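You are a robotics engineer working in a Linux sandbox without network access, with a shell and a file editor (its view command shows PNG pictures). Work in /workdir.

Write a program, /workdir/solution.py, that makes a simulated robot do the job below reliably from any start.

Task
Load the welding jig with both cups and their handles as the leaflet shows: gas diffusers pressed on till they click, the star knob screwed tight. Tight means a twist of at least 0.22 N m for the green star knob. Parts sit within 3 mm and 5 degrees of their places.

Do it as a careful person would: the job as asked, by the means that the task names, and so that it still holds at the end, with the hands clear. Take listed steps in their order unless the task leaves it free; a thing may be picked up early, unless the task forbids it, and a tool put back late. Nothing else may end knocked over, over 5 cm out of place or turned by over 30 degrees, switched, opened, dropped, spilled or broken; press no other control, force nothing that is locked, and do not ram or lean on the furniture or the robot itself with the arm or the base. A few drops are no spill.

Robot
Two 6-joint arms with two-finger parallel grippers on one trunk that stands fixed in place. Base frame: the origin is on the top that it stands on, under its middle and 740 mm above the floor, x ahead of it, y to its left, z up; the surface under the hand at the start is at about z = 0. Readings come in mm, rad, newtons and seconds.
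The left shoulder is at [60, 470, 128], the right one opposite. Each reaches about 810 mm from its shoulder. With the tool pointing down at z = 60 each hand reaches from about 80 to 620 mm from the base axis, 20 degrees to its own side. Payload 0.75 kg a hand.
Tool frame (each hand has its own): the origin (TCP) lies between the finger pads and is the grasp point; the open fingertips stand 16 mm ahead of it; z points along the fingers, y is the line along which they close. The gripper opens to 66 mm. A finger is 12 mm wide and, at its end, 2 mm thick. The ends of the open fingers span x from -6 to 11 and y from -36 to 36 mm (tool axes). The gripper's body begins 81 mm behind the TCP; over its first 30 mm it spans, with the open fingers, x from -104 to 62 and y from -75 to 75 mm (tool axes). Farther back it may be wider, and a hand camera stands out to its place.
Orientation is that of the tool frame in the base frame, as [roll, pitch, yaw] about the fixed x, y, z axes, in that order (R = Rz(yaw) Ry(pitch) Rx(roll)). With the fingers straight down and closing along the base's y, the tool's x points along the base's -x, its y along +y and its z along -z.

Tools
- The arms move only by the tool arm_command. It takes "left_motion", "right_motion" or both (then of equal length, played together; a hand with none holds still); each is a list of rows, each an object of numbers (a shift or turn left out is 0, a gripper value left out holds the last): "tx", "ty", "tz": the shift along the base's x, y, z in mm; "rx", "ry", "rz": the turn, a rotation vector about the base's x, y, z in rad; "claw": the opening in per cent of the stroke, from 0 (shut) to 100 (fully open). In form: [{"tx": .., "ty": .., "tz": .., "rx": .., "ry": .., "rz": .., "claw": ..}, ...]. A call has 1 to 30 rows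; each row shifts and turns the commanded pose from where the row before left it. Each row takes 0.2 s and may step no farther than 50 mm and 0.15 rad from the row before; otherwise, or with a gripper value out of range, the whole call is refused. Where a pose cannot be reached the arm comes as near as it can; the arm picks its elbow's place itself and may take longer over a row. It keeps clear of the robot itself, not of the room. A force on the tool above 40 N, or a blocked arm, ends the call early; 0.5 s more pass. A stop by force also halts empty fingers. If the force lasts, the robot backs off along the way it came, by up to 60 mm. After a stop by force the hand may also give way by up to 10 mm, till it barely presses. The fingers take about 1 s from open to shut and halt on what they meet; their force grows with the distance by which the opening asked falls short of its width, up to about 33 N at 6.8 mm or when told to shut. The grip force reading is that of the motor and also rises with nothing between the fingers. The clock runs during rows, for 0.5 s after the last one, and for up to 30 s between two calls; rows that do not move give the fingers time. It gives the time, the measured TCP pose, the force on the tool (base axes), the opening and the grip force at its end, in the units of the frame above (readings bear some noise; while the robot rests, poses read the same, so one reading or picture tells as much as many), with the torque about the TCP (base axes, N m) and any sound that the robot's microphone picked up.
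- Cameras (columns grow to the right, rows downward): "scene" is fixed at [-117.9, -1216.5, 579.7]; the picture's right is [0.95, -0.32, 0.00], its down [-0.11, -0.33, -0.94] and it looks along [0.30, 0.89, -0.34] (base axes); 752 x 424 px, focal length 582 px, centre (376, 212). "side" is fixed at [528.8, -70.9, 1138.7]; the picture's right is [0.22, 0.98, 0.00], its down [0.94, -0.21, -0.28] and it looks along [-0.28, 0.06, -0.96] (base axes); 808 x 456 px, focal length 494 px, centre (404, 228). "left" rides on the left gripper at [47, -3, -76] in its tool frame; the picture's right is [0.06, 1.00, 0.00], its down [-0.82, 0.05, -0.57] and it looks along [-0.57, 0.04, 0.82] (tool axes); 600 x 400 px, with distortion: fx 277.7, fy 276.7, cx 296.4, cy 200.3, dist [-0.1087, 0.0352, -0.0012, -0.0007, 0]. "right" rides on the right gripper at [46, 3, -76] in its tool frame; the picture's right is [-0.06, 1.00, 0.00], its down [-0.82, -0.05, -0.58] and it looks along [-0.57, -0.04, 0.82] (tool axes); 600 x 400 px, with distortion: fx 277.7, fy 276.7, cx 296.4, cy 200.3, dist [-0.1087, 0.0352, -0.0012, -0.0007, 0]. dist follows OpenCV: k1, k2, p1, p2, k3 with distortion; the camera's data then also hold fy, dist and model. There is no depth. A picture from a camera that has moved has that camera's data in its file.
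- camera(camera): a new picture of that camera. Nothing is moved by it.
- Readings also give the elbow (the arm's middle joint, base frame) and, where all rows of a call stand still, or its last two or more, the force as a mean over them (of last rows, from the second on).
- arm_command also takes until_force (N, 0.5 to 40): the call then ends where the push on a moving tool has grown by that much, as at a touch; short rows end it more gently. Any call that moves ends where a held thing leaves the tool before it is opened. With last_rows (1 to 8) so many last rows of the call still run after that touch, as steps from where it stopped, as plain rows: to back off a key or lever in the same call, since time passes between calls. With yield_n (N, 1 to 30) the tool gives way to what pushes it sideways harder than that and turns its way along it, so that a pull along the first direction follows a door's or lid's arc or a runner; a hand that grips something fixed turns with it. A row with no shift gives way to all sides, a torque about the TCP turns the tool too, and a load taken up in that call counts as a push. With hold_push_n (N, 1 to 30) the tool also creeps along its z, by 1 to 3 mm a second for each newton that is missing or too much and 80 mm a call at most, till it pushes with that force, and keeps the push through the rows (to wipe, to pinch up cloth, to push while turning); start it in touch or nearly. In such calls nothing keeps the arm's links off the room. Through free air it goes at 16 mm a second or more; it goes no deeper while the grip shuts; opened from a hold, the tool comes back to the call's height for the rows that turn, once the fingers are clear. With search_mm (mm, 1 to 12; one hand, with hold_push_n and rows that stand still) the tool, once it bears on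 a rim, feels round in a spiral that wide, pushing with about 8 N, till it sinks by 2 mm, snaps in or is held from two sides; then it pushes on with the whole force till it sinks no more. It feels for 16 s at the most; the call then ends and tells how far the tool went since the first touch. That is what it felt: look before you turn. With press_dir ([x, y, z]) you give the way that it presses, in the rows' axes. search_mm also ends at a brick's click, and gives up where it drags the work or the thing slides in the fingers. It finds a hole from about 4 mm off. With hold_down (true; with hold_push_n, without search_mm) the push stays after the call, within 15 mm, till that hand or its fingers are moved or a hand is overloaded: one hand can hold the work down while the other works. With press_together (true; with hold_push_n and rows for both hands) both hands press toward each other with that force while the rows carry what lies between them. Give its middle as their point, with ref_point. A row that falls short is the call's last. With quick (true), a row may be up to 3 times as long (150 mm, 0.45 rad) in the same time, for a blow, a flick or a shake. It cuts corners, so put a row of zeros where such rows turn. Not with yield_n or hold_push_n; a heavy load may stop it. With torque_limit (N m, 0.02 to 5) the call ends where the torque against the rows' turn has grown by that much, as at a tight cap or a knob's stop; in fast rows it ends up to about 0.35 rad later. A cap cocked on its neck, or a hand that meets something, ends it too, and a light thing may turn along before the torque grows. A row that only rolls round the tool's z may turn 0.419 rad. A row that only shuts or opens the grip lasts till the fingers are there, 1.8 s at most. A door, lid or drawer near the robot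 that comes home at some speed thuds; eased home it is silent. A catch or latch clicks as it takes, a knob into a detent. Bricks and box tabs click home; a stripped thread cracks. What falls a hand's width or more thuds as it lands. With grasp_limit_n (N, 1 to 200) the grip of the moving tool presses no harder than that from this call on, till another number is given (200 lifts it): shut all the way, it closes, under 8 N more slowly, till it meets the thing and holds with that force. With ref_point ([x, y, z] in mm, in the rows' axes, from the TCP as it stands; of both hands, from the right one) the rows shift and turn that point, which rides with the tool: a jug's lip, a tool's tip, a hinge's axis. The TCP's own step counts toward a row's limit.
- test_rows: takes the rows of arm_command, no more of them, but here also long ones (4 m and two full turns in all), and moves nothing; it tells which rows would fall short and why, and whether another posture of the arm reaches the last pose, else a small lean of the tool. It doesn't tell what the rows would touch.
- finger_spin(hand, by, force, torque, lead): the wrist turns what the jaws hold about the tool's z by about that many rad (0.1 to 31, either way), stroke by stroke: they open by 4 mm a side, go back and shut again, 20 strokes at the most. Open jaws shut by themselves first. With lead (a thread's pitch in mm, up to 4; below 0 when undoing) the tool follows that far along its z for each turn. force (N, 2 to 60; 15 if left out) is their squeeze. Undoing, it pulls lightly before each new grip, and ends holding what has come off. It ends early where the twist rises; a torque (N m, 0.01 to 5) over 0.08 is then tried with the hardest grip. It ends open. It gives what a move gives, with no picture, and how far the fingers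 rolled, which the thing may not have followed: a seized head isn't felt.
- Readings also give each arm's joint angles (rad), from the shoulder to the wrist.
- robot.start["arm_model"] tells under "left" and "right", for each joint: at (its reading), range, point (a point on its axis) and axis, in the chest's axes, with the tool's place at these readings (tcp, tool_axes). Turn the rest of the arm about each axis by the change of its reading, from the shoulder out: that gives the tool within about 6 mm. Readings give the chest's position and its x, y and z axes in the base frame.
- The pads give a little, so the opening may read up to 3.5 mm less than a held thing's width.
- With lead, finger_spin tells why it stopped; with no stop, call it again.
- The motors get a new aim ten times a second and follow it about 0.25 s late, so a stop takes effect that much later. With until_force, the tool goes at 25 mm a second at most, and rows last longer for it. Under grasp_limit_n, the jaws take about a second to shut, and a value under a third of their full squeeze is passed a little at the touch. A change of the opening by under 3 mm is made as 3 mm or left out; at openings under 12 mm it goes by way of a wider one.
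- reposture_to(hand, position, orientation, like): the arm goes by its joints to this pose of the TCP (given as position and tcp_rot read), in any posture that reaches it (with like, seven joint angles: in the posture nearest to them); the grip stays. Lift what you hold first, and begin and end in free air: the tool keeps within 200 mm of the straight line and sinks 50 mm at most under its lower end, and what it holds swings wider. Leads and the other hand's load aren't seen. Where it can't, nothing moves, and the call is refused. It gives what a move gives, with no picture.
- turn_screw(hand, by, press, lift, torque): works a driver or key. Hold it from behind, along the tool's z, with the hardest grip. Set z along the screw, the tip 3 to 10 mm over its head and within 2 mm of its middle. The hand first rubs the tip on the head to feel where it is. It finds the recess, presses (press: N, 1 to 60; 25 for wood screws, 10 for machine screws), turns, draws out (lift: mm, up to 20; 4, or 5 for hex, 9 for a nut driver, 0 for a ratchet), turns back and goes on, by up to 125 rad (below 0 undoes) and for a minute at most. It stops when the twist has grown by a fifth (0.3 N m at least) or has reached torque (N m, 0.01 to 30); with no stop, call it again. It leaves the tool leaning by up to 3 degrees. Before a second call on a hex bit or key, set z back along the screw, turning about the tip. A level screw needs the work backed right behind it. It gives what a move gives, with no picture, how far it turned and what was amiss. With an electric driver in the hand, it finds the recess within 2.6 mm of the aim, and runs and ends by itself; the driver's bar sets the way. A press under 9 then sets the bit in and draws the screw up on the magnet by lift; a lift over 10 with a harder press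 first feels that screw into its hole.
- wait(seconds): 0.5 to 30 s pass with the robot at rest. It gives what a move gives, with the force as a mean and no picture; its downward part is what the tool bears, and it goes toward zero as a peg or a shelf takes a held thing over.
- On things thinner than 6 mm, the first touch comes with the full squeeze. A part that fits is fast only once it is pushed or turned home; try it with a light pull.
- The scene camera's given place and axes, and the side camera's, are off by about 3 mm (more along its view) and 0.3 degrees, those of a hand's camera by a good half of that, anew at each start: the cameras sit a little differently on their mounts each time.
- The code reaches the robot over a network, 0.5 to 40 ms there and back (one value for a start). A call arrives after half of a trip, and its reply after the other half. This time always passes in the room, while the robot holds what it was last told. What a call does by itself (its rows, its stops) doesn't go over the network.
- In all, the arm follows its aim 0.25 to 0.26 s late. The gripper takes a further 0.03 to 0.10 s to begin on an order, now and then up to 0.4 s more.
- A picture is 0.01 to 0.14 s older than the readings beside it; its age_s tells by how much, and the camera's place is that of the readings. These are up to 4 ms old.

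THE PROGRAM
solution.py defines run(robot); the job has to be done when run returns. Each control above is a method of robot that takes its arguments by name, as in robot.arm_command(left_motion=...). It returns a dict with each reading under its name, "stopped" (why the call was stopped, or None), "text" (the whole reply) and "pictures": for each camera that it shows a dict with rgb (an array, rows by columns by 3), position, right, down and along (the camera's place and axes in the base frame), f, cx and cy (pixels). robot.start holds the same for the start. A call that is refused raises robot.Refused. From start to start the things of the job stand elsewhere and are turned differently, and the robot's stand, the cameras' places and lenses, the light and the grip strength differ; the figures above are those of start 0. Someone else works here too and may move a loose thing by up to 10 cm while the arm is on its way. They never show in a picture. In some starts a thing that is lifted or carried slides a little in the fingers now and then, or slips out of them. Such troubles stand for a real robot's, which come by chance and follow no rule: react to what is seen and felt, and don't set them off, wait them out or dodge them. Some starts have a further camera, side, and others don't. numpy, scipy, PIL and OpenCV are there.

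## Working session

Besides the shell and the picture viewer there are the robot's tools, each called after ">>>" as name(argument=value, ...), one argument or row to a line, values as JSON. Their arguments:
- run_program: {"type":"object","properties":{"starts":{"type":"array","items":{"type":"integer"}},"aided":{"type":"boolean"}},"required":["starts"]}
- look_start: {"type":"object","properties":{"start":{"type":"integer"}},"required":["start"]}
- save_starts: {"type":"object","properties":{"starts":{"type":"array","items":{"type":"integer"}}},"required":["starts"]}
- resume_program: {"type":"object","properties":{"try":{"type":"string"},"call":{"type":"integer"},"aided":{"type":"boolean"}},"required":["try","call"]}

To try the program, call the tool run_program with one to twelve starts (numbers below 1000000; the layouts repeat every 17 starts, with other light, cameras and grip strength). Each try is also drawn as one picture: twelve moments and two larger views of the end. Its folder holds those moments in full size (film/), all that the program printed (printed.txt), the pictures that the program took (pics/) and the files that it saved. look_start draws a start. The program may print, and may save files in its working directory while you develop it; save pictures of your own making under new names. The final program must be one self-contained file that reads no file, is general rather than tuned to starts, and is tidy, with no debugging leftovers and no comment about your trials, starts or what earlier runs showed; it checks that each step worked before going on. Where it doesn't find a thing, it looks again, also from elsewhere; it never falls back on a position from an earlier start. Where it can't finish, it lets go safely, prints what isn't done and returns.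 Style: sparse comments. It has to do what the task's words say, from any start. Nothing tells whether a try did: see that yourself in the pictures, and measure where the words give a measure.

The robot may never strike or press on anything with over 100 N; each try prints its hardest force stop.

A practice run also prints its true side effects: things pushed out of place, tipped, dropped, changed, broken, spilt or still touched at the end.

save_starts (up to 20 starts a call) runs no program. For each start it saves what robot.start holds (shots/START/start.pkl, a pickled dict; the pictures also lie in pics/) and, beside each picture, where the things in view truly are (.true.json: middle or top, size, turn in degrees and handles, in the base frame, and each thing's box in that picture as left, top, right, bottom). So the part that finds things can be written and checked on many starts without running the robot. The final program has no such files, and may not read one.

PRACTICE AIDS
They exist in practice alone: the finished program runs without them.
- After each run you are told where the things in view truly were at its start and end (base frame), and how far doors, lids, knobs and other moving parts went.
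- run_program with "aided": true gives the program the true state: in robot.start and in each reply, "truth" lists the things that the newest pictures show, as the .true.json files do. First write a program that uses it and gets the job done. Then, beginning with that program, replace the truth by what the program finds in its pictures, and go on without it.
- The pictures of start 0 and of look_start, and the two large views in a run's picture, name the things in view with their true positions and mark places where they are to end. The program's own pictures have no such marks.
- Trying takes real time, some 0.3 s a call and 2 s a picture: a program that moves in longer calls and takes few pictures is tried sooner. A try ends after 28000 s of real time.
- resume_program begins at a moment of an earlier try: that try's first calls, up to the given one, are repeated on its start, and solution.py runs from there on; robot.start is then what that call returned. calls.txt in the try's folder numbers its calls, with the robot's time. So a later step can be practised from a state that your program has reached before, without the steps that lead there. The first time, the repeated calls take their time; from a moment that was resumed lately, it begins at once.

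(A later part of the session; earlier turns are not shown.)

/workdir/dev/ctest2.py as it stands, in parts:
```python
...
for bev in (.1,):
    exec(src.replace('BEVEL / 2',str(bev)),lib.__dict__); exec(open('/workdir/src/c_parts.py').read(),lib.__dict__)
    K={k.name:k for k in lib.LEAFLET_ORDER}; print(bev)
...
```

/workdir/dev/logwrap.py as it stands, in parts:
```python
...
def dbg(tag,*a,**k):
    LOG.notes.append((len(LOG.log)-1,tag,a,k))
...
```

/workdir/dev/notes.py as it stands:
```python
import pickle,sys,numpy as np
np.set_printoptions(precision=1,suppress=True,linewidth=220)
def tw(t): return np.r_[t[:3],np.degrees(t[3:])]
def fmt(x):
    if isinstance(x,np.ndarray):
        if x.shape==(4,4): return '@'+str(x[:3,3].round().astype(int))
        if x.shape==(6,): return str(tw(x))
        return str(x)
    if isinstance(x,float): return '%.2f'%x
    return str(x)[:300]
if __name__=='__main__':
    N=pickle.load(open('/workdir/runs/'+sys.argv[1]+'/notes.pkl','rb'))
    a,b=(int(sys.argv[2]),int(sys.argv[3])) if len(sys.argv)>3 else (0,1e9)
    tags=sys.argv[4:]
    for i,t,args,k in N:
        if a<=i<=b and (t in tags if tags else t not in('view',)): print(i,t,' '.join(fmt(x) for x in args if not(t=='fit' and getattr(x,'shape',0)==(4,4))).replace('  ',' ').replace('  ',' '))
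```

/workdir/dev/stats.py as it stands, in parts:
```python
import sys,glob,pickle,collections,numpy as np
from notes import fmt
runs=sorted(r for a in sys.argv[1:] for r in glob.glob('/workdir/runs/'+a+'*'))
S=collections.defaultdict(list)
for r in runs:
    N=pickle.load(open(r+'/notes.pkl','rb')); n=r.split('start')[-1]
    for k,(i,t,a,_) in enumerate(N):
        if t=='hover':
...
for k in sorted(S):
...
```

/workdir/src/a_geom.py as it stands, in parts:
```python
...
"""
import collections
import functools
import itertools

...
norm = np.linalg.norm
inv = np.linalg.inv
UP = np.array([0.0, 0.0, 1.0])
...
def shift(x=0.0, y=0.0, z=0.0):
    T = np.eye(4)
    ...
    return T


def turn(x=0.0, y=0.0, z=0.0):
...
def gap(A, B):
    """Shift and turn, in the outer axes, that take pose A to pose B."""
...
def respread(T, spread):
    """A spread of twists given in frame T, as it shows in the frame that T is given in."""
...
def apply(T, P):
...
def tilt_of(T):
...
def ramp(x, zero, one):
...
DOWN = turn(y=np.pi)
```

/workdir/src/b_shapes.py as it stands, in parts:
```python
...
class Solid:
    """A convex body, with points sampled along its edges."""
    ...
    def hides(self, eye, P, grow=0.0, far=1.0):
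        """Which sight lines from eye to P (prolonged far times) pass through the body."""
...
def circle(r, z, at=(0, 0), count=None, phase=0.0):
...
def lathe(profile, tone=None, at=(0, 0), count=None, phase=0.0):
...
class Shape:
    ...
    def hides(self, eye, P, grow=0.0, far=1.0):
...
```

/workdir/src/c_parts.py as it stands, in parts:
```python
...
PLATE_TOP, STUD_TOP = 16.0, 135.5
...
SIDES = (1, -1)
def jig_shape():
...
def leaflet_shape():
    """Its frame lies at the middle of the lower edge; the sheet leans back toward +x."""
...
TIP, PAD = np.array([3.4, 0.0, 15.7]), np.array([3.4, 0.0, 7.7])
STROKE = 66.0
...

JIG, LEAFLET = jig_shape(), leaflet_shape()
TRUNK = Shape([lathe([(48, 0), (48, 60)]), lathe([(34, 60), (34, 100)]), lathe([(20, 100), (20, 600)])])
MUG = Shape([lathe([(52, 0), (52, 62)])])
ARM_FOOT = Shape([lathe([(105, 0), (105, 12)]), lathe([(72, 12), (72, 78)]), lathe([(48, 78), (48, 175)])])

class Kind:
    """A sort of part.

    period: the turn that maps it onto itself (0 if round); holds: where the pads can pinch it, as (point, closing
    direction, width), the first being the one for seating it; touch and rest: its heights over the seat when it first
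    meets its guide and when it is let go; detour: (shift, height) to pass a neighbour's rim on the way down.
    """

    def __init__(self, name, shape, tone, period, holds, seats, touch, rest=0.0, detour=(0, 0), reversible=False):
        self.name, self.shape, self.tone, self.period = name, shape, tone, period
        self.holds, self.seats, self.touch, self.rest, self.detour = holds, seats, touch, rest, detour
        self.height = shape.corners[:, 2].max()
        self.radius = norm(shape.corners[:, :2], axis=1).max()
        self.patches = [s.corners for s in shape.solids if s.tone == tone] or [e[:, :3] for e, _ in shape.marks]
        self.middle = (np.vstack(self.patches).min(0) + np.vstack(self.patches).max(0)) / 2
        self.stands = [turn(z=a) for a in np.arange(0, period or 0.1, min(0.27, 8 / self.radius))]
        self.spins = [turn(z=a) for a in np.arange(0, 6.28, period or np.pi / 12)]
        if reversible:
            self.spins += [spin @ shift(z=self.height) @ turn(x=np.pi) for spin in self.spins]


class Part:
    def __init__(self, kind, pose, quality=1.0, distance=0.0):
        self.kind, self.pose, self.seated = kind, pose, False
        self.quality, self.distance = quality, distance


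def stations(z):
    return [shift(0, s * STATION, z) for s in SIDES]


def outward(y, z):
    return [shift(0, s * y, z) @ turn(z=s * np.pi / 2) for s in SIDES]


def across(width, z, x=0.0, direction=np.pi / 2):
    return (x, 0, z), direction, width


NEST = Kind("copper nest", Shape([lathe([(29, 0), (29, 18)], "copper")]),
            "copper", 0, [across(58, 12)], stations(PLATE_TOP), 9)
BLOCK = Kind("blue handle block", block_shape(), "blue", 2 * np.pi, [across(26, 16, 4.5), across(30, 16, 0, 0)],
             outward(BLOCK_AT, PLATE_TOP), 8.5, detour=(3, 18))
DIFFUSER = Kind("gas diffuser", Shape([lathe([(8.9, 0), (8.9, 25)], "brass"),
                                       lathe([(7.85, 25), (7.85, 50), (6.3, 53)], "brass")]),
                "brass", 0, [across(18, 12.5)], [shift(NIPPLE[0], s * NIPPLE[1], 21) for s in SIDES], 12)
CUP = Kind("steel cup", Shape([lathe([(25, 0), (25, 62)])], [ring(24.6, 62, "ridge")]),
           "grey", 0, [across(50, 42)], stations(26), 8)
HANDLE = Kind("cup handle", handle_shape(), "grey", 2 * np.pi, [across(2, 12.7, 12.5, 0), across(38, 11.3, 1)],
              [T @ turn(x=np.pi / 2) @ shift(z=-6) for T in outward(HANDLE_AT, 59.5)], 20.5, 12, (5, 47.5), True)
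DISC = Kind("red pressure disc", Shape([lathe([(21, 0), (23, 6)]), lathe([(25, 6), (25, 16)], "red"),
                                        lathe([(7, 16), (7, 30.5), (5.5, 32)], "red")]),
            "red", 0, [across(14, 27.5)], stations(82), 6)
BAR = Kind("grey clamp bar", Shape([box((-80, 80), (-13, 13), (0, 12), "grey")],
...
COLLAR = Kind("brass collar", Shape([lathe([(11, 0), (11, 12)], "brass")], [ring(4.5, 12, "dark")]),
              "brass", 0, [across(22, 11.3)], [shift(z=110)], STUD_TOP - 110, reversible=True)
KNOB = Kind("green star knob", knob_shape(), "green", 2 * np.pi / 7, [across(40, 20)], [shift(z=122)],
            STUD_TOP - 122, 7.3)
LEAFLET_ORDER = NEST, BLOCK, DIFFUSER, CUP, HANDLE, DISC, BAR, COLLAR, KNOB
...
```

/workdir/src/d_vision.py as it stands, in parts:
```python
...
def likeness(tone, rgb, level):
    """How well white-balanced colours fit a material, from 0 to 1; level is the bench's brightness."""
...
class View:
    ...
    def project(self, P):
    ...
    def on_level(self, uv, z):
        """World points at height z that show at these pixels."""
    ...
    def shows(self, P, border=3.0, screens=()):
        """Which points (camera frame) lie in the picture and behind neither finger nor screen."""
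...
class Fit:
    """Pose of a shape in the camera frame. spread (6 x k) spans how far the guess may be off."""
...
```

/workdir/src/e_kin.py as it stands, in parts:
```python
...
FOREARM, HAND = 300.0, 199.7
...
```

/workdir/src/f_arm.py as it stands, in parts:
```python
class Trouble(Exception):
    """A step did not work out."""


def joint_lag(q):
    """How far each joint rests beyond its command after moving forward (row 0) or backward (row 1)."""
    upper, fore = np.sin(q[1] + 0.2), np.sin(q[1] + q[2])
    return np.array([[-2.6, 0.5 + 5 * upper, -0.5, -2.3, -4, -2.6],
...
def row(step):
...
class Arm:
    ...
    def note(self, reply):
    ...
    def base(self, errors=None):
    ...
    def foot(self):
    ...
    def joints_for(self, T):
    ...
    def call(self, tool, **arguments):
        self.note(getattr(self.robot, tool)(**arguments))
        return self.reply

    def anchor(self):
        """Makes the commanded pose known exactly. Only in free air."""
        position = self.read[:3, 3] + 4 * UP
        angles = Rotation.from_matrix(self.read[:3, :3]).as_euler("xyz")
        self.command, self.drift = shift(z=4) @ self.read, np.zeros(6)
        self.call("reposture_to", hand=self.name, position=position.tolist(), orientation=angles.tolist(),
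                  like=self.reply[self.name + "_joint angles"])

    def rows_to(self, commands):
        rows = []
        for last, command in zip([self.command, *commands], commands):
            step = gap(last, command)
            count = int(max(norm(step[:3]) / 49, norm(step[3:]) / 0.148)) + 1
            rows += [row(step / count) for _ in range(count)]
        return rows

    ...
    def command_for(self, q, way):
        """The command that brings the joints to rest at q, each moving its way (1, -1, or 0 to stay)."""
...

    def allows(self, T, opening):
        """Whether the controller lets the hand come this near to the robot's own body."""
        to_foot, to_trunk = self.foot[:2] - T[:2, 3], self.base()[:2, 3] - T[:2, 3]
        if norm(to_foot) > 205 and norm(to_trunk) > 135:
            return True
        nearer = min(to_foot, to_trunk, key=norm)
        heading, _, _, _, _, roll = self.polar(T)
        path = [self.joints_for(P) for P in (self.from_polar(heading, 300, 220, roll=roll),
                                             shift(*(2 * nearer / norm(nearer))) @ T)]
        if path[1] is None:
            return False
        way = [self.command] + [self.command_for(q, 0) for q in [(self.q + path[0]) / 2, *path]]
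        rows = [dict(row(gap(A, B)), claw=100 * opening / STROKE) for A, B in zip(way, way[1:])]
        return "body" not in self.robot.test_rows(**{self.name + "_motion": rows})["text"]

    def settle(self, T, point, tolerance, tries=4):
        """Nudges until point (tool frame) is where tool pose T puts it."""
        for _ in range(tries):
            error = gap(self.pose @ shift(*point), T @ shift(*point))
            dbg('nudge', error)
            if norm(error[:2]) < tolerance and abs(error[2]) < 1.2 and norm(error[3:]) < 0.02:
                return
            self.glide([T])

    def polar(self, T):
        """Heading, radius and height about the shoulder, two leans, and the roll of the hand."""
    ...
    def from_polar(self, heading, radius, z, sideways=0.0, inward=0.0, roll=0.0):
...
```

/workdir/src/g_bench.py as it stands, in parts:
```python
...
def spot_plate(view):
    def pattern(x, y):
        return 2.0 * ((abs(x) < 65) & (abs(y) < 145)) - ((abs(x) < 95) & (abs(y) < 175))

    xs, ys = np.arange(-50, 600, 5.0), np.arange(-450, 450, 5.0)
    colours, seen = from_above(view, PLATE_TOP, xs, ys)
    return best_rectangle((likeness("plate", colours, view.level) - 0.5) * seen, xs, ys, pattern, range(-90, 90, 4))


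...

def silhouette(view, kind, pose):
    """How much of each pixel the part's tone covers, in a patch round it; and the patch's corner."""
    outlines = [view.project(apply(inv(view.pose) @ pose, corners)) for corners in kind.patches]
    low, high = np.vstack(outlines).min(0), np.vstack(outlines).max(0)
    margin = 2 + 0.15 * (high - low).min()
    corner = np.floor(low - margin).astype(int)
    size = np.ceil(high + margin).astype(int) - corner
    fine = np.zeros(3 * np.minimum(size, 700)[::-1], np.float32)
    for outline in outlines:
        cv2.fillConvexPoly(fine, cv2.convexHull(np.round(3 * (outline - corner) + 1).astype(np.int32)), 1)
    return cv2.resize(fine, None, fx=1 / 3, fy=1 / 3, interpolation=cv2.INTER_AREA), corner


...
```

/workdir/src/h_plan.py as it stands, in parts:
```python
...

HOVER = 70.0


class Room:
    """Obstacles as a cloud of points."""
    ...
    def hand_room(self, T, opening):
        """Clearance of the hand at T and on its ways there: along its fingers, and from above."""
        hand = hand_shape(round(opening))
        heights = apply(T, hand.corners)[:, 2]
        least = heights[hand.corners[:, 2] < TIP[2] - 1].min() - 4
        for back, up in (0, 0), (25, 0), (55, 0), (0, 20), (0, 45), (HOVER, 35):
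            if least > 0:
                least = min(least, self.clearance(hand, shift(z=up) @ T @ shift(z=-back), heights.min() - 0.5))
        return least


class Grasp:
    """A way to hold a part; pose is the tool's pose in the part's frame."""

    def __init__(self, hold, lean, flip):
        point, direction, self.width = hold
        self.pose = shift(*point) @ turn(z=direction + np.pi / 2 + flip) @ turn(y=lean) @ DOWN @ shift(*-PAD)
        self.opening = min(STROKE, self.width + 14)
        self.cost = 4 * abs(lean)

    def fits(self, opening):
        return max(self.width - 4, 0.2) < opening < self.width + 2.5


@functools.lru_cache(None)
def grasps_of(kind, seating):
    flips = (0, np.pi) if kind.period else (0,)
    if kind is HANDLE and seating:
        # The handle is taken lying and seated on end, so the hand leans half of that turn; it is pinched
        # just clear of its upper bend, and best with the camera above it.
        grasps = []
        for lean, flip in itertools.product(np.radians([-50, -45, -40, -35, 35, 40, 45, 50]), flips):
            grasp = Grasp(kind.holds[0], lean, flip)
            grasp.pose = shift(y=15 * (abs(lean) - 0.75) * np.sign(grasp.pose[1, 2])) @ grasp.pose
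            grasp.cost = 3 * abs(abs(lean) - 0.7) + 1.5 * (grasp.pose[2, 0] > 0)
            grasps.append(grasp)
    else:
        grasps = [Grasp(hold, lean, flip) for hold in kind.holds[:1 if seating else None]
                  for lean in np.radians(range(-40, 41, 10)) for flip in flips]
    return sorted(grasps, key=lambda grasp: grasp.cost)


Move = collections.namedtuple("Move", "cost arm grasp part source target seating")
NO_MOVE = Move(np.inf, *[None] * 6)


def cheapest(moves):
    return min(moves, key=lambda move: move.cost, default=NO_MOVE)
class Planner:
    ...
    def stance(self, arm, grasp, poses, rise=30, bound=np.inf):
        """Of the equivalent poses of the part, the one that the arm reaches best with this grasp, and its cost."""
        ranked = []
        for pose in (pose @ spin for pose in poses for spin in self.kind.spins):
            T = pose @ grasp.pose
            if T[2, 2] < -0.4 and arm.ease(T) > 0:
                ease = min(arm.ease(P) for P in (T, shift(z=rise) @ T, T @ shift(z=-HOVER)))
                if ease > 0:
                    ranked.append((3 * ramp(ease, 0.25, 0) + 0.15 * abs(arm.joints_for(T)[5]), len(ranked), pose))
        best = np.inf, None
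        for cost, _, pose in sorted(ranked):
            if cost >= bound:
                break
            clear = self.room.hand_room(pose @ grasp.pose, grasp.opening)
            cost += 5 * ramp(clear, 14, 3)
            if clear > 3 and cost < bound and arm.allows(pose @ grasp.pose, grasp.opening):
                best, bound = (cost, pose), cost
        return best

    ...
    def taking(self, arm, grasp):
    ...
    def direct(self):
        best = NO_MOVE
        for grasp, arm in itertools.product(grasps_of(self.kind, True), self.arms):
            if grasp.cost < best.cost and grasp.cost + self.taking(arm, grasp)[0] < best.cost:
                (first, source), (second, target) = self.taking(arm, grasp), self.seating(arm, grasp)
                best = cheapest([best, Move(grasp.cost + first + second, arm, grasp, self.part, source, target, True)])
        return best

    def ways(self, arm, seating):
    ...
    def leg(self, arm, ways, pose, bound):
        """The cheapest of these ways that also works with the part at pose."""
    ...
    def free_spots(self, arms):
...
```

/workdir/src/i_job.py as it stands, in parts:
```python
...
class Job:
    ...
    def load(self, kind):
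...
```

View /workdir/pics/s.png

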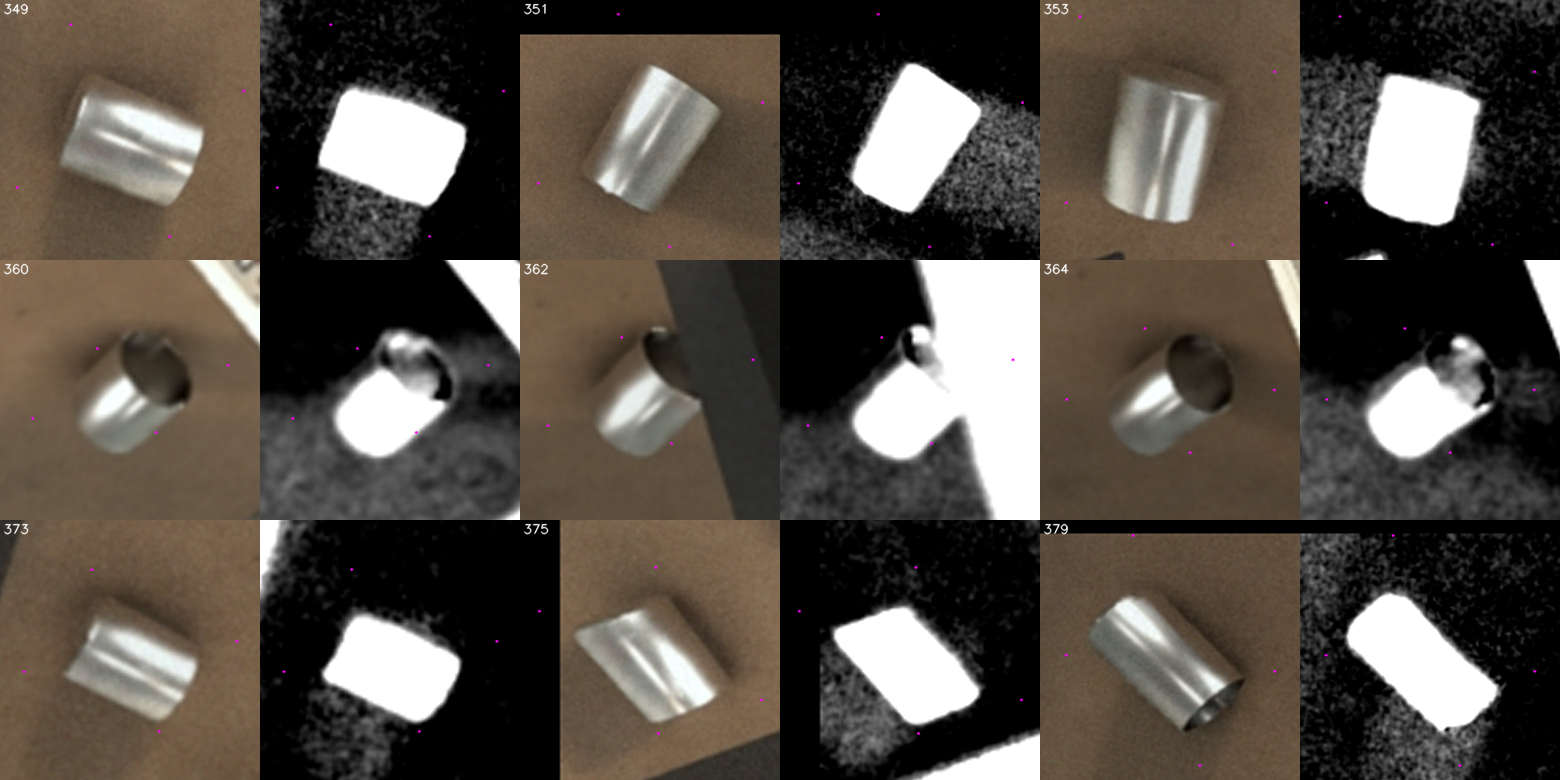

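```bash
cd /workdir/dev && cat >> stats.py <<'E'
C=collections.defaultdict(list)
for r in runs:
    for i,t,a,_ in pickle.load(open(r+'/notes.pkl','rb')):
        if t=='check': C[a[0]].append(a[2]*[1,1,1,57.3,57.3,57.3])
        if t=='grip': C['grip '+a[0]].append(np.r_[a[2][:3],a[1],0,0])
for k,v in C.items(): print(k,np.min(v,0),np.max(v,0))
E
python3 stats.py 020 | tail -18 | sed 's/  */ /g'
```

```text
grip copper nest [-1. -0.6 -1.2 0. 0. 0. ] [ 0.9 0.4 0.6 58. 0. 0. ]
copper nest [-0.1 -0.4 -0.4 -0.1 -0.1 -0. ] [0.3 0.2 0.4 0.3 0.3 0. ]
grip blue handle block [-0.9 -0.5 -0.8 25.1 0. 0. ] [ 1.3 0.5 0.5 29.3 0. 0. ]
blue handle block [-0.1 -0.3 -0.9 -0.3 -0.1 -0.3] [0.4 0.5 0.4 0.1 0.4 0.4]
grip gas diffuser [-0.4 -0.7 -1.1 16.9 0. 0. ] [ 0.5 0.8 0.2 17.2 0. 0. ]
gas diffuser [-0.1 -0.2 -0.2 -0.2 -0.6 -0. ] [0.5 0.3 1. 0.2 0.2 0. ]
grip steel cup [-1.1 -0.3 -1.1 48.4 0. 0. ] [ 0.5 0.7 0.5 49. 0. 0. ]
steel cup [-0.2 -0.1 -0.4 -0.4 -0.4 -0. ] [0.1 0.4 0.3 0.3 0.5 0. ]
grip cup handle [-0.7 -1.3 -1.7 0.8 0. 0. ] [ 1.1 0.3 0.9 37.2 0. 0. ]
cup handle [-0.5 -0.7 0.3 -0.2 -0.5 -1.4] [ 0.7 1. 0.4 0.3 -0.1 1.1]
grip red pressure disc [-1.1 -0.3 -0.7 12.7 0. 0. ] [-0.2 0.6 0.9 13. 0. 0. ]
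red pressure disc [-0.1 -0.8 -2.1 -0.7 -0.7 -0. ] [ 0.6 0.9 -0.2 0.2 0.8 0. ]
grip grey clamp bar [-0.1 -0.6 -1.6 25.8 0. 0. ] [ 0. 0.1 -0.1 26. 0. 0. ]
grey clamp bar [-0.5 -0.6 -0.4 -1.3 -0.3 -0.2] [ 0.3 0.4 0.1 -0. 0.1 0.1]
grip brass collar [-0.3 -0.4 -1.2 20.8 0. 0. ] [ 0.9 0.2 0.6 20.9 0. 0. ]
brass collar [-0.3 0. -0.4 -0.4 -0.4 -0. ] [-0.2 0.7 0.5 -0. -0.2 0. ]
grip green star knob [-0.3 -0.9 -1. 37.7 0. 0. ] [ 0.5 0.5 0.5 38. 0. 0. ]
green star knob [-0.2 -0.5 6.5 0.1 0.1 -0.4] [0.2 0.5 7.7 0.6 0.2 0.1]
```

```bash
cd /workdir && cp -r src /tmp/src_020 && python3 - <<'E'
p='src/c_parts.py'; s=open(p).read()
s=s.replace('''lathe([(34, 60), (34, 100)]), lathe([(20, 100), (20, 600)])])''','''lathe([(36, 60), (30, 105)]),
               Solid(np.vstack([circle(22, 105), circle(22, 600, (-110, 0))]))])''')
a=s.index('class Kind:'); b=s.index('class Part:')
s=s[:a]+'''class Kind:
    """A sort of part.

    period: the turn that maps it onto itself (0 if round).
    holds: where the pads can pinch it, as (point, closing direction, width); the first one serves to seat it.
    touch, rest: its heights over the seat when it first meets its guide and when it is let go.
    detour: (shift, height) to pass a neighbour's rim on the way down.
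    falls: the tilts (degrees about x and y) in which it can come to lie when dropped.
    mouths: its dark openings, as (middle, normal, way from the middle to the brighter surface beside it).
    """

    def __init__(self, name, shape, tone, period, holds, seats, touch, rest=0.0, detour=(0, 0), reversible=False,
                 falls=(), mouths=()):
        self.name, self.shape, self.tone, self.period, self.mouths = name, shape, tone, period, mouths
        self.holds, self.seats, self.touch, self.rest, self.detour = holds, seats, touch, rest, detour
        self.height = shape.corners[:, 2].max() + shape.corners[:, 2].min()
        self.radius = norm(shape.corners[:, :2], axis=1).max()
        self.stands = [turn(z=a) for a in np.arange(0, period or 0.1, min(0.27, 8 / self.radius))]
        self.falls = [turn(z=a) @ self.laid(tilt) for tilt in falls for a in np.arange(0, 6.28, np.pi / 12)]
        self.spins = [turn(z=a) for a in np.arange(0, 6.28, period or np.pi / 12)]
        if reversible:
            self.spins += [spin @ shift(z=self.height) @ turn(x=np.pi) for spin in self.spins]

    def laid(self, tilt):
        pose = turn(*np.radians(tilt)) @ shift(z=-self.height / 2)
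        return shift(z=-apply(pose, self.shape.corners)[:, 2].min()) @ pose

    def tilt(self, pose):
        return min(tilt_of(pose), tilt_of(pose @ self.spins[-1]))

    def centre(self, pose):
        return apply(pose, UP * self.height / 2)

    def mirrors(self, pose):
        """A lying cup shows no edges, only a strip of sheen."""
        return self is CUP and self.tilt(pose) > 1

    def patches(self, pose):
        """Corners (world frame) of the convex pieces that show in the part's tone, and their middle."""
        if self.mirrors(pose):
            ends, side = apply(pose, np.outer([0, self.height], UP)) + 8.8 * UP, 17.7 * np.cross(UP, pose[:3, 2])
            return [np.vstack([ends + side, ends - side])], ends.mean(0)
        own = [s.corners for s in self.shape.solids if s.tone == self.tone] or [e[:, :3] for e, _ in self.shape.marks]
        return [apply(pose, P) for P in own], apply(pose, (np.vstack(own).min(0) + np.vstack(own).max(0)) / 2)


'''+s[b:]
s=s.replace('''8.5, detour=(3, 18))''','''8.5, detour=(3, 18), falls=[(0, 90), (0, -90), (90, 0), (-90, 0), (0, 180)],
             mouths=[((-4, 0, 44), (0, 0, 1), (0, 11, 1)), ((-15, 0, 33), (-1, 0, 0), (0, 10, 0))])''')
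s=s.replace('''for s in SIDES], 12)''','''for s in SIDES], 12,
                falls=[(0, 90), (0, 180)], mouths=[((0, 0, 0), (0, 0, -1), (0, 7, 0))])''')
s=s.replace('''stations(26), 8)''','''stations(26), 8, falls=[(0, 90)], mouths=[((0, 0, 62), (0, 0, 1), (0, 36, 0))])''')
s=s.replace('''20.5, 12, (5, 47.5), True)''','''20.5, 12, (5, 47.5), True,
              falls=[(0, 90), (0, -90), (90, 0)])''')
s=s.replace('''stations(82), 6)''','''stations(82), 6, falls=[(0, 90), (0, 141)])''')
s=s.replace('''STUD_TOP - 110, reversible=True)''','''STUD_TOP - 110, reversible=True, falls=[(0, 90)])''')
s=s.replace('''STUD_TOP - 122, 7.3)''','''STUD_TOP - 122, 7.3, falls=[(0, -40), (0, -90), (0, 180)])''')
s=s.replace('''JIG, LEAFLET = jig_shape(), leaflet_shape()
''','''JIG, LEAFLET = jig_shape(), leaflet_shape()
PLATE, PINS = Shape(JIG.solids[:1]), Shape(JIG.solids[1:])
''')
open(p,'w').write(s)

p='src/g_bench.py'; s=open(p).read()
a=s.index('def silhouette')
s=s[:a]+'''def silhouette(view, patches):
    """How much of each pixel the patches cover, in a window round them; and the window's corner."""
    outlines = [view.project(apply(inv(view.pose), corners)) for corners in patches]
    low, high = np.vstack(outlines).min(0), np.vstack(outlines).max(0)
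    margin = 2 + 0.15 * (high - low).min()
    corner = np.floor(low - margin).astype(int)
    size = np.ceil(high + margin).astype(int) - corner
    fine = np.zeros(3 * np.minimum(size, 700)[::-1], np.float32)
    for outline in outlines:
        cv2.fillConvexPoly(fine, cv2.convexHull(np.round(3 * (outline - corner) + 1).astype(np.int32)), 1)
    return cv2.resize(fine, None, fx=1 / 3, fy=1 / 3, interpolation=cv2.INTER_AREA), corner


def level_spread(kind, pose, spread):
    """A spread given in the world's axes about the part's centre, as it shows in the part's frame."""
    return respread(inv(pose) @ shift(*kind.centre(pose)), spread)


class Finder:
    """Looks for parts in one picture by their colours and outlines, passing over the things already known."""

    def __init__(self, view, things):
        self.view, self.screens = view, [(shape, inv(view.pose) @ pose) for shape, pose in things if shape is not PLATE]
        uv = np.mgrid[1.5:view.size[0]:4, 1.5:view.size[1]:4].T
        ground = apply(inv(view.pose), view.on_level(uv, 0))
        free = view.shows(ground, 0, self.screens) & (norm(ground, axis=1) < 750)
        masks = free, free & view.shows(ground, 0, [(PLATE, inv(view.pose))])
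        self.free, self.off_plate = (cv2.resize(np.float32(m.reshape(uv.shape[:2])), tuple(view.size)) for m in masks)
        self.colours = cv2.GaussianBlur(view.rgb, (0, 0), 0.7)
        self.tones = {}

    def field(self, tone):
        return self.off_plate if tone == "grey" else self.free

    def tone(self, tone):
        if tone not in self.tones:
            self.tones[tone] = np.float32(likeness(tone, self.colours, self.view.level) * self.field(tone))
        return self.tones[tone]

    def overlap(self, kind, pose, reach):
        """How well the part's silhouette covers its tone, at best within reach (mm) of pose; and the pose there."""
        view, (patches, middle) = self.view, kind.patches(pose)
        seen = apply(inv(view.pose), middle)
        if not view.shows(seen[None], 0, self.screens)[0]:
            return 0.0, pose
        mask, corner = silhouette(view, patches)
        slack, rim = int(reach * view.focal[0] / seen[2]) + 1, 2 * int(1.5 + 0.11 * min(mask.shape)) + 1

        def summed(image, weights):
            size = np.array(mask.shape[::-1]) + 2 * slack
            window = cv2.warpAffine(image, np.c_[np.eye(2), slack - corner], tuple(size))
            return cv2.matchTemplate(window, weights, cv2.TM_CCORR)

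        tone = self.tone(kind.tone)
        both, area = summed(tone, mask), summed(self.field(kind.tone), mask)
        around = summed(tone, cv2.dilate(mask, cv2.getStructuringElement(cv2.MORPH_ELLIPSE, (rim, rim))))
        score = np.where(area > 0.65 * mask.sum(), both / (area + around - both + 1), 0)
        step = np.array(cv2.minMaxLoc(score)[3]) - slack
        return score.max(), shift(*(view.on_level(view.project(seen) + step, middle[2])[0] - middle)) @ pose

    def blobs(self, kind):
        """Pixels in the middle of patches that have the kind's tone and about its size."""
        mask = cv2.morphologyEx(np.uint8(self.tone(kind.tone) > 0.45), cv2.MORPH_CLOSE, np.ones((5, 5)))
        _, _, stats, centres = cv2.connectedComponentsWithStats(mask)
        depths = apply(inv(self.view.pose), self.view.on_level(centres, kind.height / 2))[:, 2]
        for (u, v, width, height, area), centre, depth in zip(stats[1:], centres[1:], depths[1:]):
            span = max(width, height) * depth / self.view.focal[0] / max(2 * kind.radius, kind.height)
            around = np.s_[max(v - 9, 0):v + height + 9, max(u - 9, 0):u + width + 9]
            on_bench = kind.tone != "grey" or self.tone("bench")[around].sum() > 0.2 * self.off_plate[around].sum()
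            if 0.25 < span < 2.5 and area > 25 and on_bench:
                yield centre

    def sightings(self, kind, stands):
        """Whatever looks like the kind, resting in one of these stands on the bench or on the jig's plate."""
        for uv in self.blobs(kind):
            on_plate = PLATE.distance(self.view.on_level(uv, PLATE_TOP + 10) * [1, 1, 0.3])[0] < 0
            tried = []
            for stand in shift(z=PLATE_TOP * on_plate) @ np.array(stands):
                middle = kind.patches(stand)[1]
                guess = shift(*(self.view.on_level(uv, middle[2])[0] - middle)) @ stand
                tried.append(self.overlap(kind, guess, 0.35 * kind.radius + 2))
            overlap, pose = max(tried, key=lambda pair: pair[0])
            if overlap > 0.3:
                yield self.identify(kind, pose)

    def identify(self, kind, pose):
        turns = range(8 if kind is BLOCK and kind.tilt(pose) < 0.1 else 1)
        return max((self.sharpen(kind, pose @ turn(z=k * np.pi / 4)) for k in turns), key=self.merit)

    def sharpen(self, kind, pose):
        distance, centre = norm(gap(self.view.pose, pose)[:3]), shift(*kind.centre(pose))
        if kind.mirrors(pose):
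            turned = (centre @ turn(z=a) @ inv(centre) @ pose for a in np.linspace(-0.2, 0.2, 9))
            overlap, pose = max((self.overlap(kind, guess, 8) for guess in turned), key=lambda pair: pair[0])
            return Part(kind, pose, overlap ** 2, distance)
        spread = level_spread(kind, pose, [2.5, 2.5, 0.5, 1e-4, 1e-4, 0.15])
        fit = Fit(self.view, kind.shape, inv(self.view.pose) @ pose, spread, self.screens, tries=100)
        pose = self.view.pose @ fit.pose
        return Part(kind, pose, fit.support * self.overlap(kind, pose, 0)[0], distance)

    def probe(self, points, screens=()):
        """The colours at those world points that show."""
        P = apply(inv(self.view.pose), points)
        uv = self.view.project(P[self.view.shows(P, screens=screens)]).round().astype(int)
        return self.colours[uv[:, 1], uv[:, 0]][self.free[uv[:, 1], uv[:, 0]] > 0.5]

    def merit(self, part):
        """The part's quality, raised where its openings look dark and lowered where they do not."""
        merit, eye = part.quality, (inv(part.pose) @ self.view.pose)[:3, 3]
        for middle, normal, way in np.reshape(part.kind.mouths, (-1, 3, 3)):
            inside, beside = (self.probe(apply(part.pose, middle + np.outer(k, way))) for k in ([-0.3, 0, 0.3], [-1, 1]))
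            if (eye - middle) @ normal > 0.4 * norm(eye - middle) and len(inside) and len(beside):
                merit += 0.5 * np.clip(np.log((beside.mean() + 8) / (inside.mean() + 8)) - 0.15, -0.3, 0.6)
        return merit


def has_handle(finders, pose):
    """Whether the cup at this pose is a finished mug."""
    strip = [(r, y, 53) for r in (32, 37, 42, 47) for y in (-2, 2)]
    best = 0.0
    for spin in CUP.spins:
        grey = []
        for finder in finders:
            points, back = apply(pose @ spin, strip), inv(finder.view.pose)
            points = points[~PLATE.hides(finder.view.pose[:3, 3], points, 3.0, far=9.0)]
            grey += list(likeness("grey", finder.probe(points, [(CUP.shape, back @ pose)]), finder.view.level))
        best = max(best, sum(grey) / (len(grey) + 2))
    return best > 0.6


def gather(finders, kind, stands):
    """Things of one kind over several pictures, the surest first."""
    seen = [part for finder in finders for part in finder.sightings(kind, stands) if part.quality > 0.3]
    things = []
    for part in sorted(seen, key=lambda part: part.distance / part.quality ** 2):
        same = [t for t in things if norm(kind.centre(t.pose) - kind.centre(part.pose)) < 0.04 * part.distance]
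        if same:
            same[0].quality += 0.3 * (part.quality - 0.3)
        else:
            things.append(part)
    return sorted(things, key=lambda part: -part.quality)


def likeliest(finders, part):
    """The part as it most likely rests, judged from close pictures taken from several sides."""
    kind, guesses, found = part.kind, [], []
    place = shift(*kind.centre(part.pose)[:2], PLATE_TOP * (apply(part.pose, kind.shape.corners)[:, 2].min() > 8))
    for stand in kind.stands + kind.falls:
        pose = place @ stand
        weights, poses = zip(*(finder.overlap(kind, pose, 20) for finder in finders))
        pose[:3, 3] = np.average(np.array(poses)[:, :3, 3], 0, np.square(weights) + 1e-6)
        guesses.append((sum(finder.overlap(kind, pose, 2)[0] for finder in finders), pose))
    for _, pose in sorted(guesses, key=lambda pair: -pair[0])[:24]:
        parts = [finder.sharpen(kind, pose) for finder in finders]
        found.append((sum(map(Finder.merit, finders, parts)), max(parts, key=lambda part: part.quality)))
    dbg('likeliest', kind.name, len(finders), [(round(float(m), 2), round(float(p.quality), 2), *p.pose[2, :3].round(1), *p.pose[:2, 2].round(1)) for m, p in sorted(found, key=lambda pair: -pair[0])])
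    return max(found, key=lambda pair: pair[0])[1]


'''
open(p,'w').write(s)

p='src/f_arm.py'; s=open(p).read()
s=s.replace('''    """A step did not work out."""
''','''    """A step did not work out."""


class Shifted(Trouble):
    """A part is not as planned, but it is known where it is."""
''')
s=s.replace('''        self.note(getattr(self.robot, tool)(**arguments))
''','''        try:
            self.note(getattr(self.robot, tool)(**arguments))
        except self.robot.Refused as refusal:
            raise Trouble(f"the {self.name} arm refused: {refusal}") from None
''')
a=s.index('        self.command, self.drift = shift(z=4)'); b=s.index('    def rows_to')
s=s[:a]+'''        command = shift(z=4) @ self.read
        with contextlib.suppress(Trouble):
            self.call("reposture_to", hand=self.name, position=position.tolist(), orientation=angles.tolist(),
                      like=self.reply[self.name + "_joint angles"])
            self.command, self.drift = command, np.zeros(6)

'''+s[b:]
s=s.replace('''        position = self.read[:3, 3] + 4 * UP
''','').replace('position=position.tolist()','position=command[:3, 3].tolist()')
a=s.index('    def allows'); b=s.index('    def settle')
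s=s[:a]+'''    def allows(self, T, opening):
        """Whether the controller lets the hand come this near to the robot's own body."""
        trunk, hover = self.base()[:2, 3], T @ shift(z=-HOVER)
        to_foot, to_trunk = self.foot[:2] - T[:2, 3], trunk - T[:2, 3]
        if norm(to_foot) > 205 and min(norm(to_trunk), norm(trunk - apply(hover, -HAND * UP)[:2])) > 135:
            return True
        nearer = min(to_foot, to_trunk, key=norm)
        heading, _, _, _, _, roll = self.polar(T)
        path = [self.joints_for(P) for P in (self.from_polar(heading, 300, 220, roll=roll), hover,
                                             shift(*(2 * nearer / norm(nearer))) @ T)]
        if any(q is None for q in path):
            return False
        way = [self.command] + [self.command_for(q, 0) for q in [(self.q + path[0]) / 2, *path]]
        rows = [dict(row(gap(A, B)), claw=100 * opening / STROKE) for A, B in zip(way, way[1:])]
        try:
            return "body" not in self.robot.test_rows(**{self.name + "_motion": rows})["text"]
        except self.robot.Refused:
            return False

'''+s[b:]
s=s.replace('class Trouble(Exception):','''# ---------------------------------------------------------------- the arms

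HOVER = 70.0


class Trouble(Exception):''')
open(p,'w').write(s)
p='src/a_geom.py'; s=open(p).read()
s=s.replace('import collections\n','import collections\nimport contextlib\n')
open(p,'w').write(s)

p='src/h_plan.py'; s=open(p).read()
s=s.replace('HOVER = 70.0\n\n\n','')
s=s.replace('''        least = heights[hand.corners[:, 2] < TIP[2] - 1].min() - 4
''','''        least = heights[hand.corners[:, 2] < TIP[2] - 1].min() - 4 if heights.min() > 1.2 else 0.0
''')
a=s.index('class Grasp:'); b=s.index('Move = collections')
s=s[:a]+'''class Grasp:
    """A way to hold a part; pose is the tool's pose in the part's frame, slant the hand's best lean from upright."""

    def __init__(self, hold, lean, flip, short=0.0):
        point, direction, self.width = hold
        self.pose = (shift(*point) @ turn(z=direction + np.pi / 2 + flip) @ turn(y=lean) @ DOWN
                     @ shift(*-PAD) @ shift(z=-short))
        self.opening = min(STROKE, self.width + 14)
        self.cost, self.slant = short / 4, 0.0

    def fits(self, opening):
        return max(self.width - 6, 0.2) < opening < self.width + 4


@functools.lru_cache(None)
def grasps_of(kind, seating):
    flips = (0, np.pi) if kind.period else (0,)
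    if not seating:
        return [Grasp(hold, lean, flip, short) for hold in kind.holds for lean in np.radians(range(-180, 180, 10))
                for flip in flips for short in (0, 4)]
    if kind is not HANDLE:
        return [Grasp(kind.holds[0], np.radians(lean), flip) for lean in sorted(range(-40, 41, 10), key=abs)
                for flip in flips]
    # The handle is taken lying and seated on end, so the hand leans half of that turn. It is pinched
    # just clear of its upper bend, and best with the camera above it.
    grasps = []
    for lean, flip in itertools.product(np.radians([-50, -45, -40, -35, 35, 40, 45, 50]), flips):
        grasp = Grasp(kind.holds[0], lean, flip)
        grasp.slant = 0.75
        grasp.pose = shift(y=15 * (abs(lean) - grasp.slant) * np.sign(grasp.pose[1, 2])) @ grasp.pose
        grasp.cost = 1.5 * (grasp.pose[2, 0] > 0)
        grasps.append(grasp)
    return grasps


'''+s[b:]
a=s.index('        ranked = []'); b=s.index('        best = np.inf, None\n')
s=s[:a]+'''        poses, ranked = np.vstack([pose @ np.array(self.kind.spins) for pose in poses]), []
        for pose, T in zip(poses, poses @ grasp.pose):
            lean = 2 * abs(np.pi - tilt_of(T) - grasp.slant) + 8 * abs(T[2, 1])
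            if T[2, 2] < -0.4 and abs(T[2, 1]) < 0.4 and lean < bound and arm.ease(T) > 0:
                ease = min(arm.ease(P) for P in (T, shift(z=rise) @ T, T @ shift(z=-HOVER)))
                if ease > 0:
                    ranked.append((lean + 3 * ramp(ease, 0.25, 0) + 0.15 * abs(arm.joints_for(T)[5]), len(ranked), pose))
'''+s[b:]
s=s.replace('''        for grasp, arm in itertools.product(grasps_of(self.kind, True), self.arms):
            if grasp.cost < best.cost and grasp.cost + self.taking(arm, grasp)[0] < best.cost:''','''        for grasp, arm in itertools.product(grasps_of(self.kind, True), self.arms):
            if self.kind.tilt(self.part.pose) < 0.3 and grasp.cost + self.taking(arm, grasp)[0] < best.cost:''')
s=s.replace('''        return best
''','''        return best
''')
s=s.rstrip()+'''

    def shunt(self):
        """A move to any free spot that leaves the part upright, or at least nearer to it."""
        best, tilt = NO_MOVE, self.kind.tilt(self.part.pose)
        stands = self.kind.stands[::2] + [fall for fall in self.kind.falls[::2] if self.kind.tilt(fall) < tilt - 0.5]
        for arm in self.arms:
            takes = self.ways(arm, False)
            for spot, stand in itertools.product(self.free_spots([arm]), stands):
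                cost, grasp, target = self.leg(arm, takes, shift(*spot) @ stand, best.cost)
                if cost < best.cost:
                    best = Move(cost, arm, grasp, self.part, self.taking(arm, grasp)[1], target, False)
        return best


'''
open(p,'w').write(s)
E
tail -5 src/e_kin.py; head -3 src/g_bench.py; tail -4 src/f_arm.py
```

```text
    M = (turn(z=heading) @ turn(y=lean + bend)).T @ T
    return np.array([heading, lean - crank, bend + crank, np.arctan2(M[1, 2], M[0, 2]),
                     np.arccos(np.clip(M[2, 2], -1, 1)), np.arctan2(M[2, 1], -M[2, 0])])


def from_above(view, z, xs, ys, screens=()):
    """The picture laid onto the level plane at height z, and where that plane shows."""
    X, Y = np.meshgrid(xs, ys, indexing="ij")
            poses += [self.within_reach(first + way * k / count) for k in range(1, int(count) + 1)]
        return [T for T in poses[:-1] if T is not None] + [end]
```

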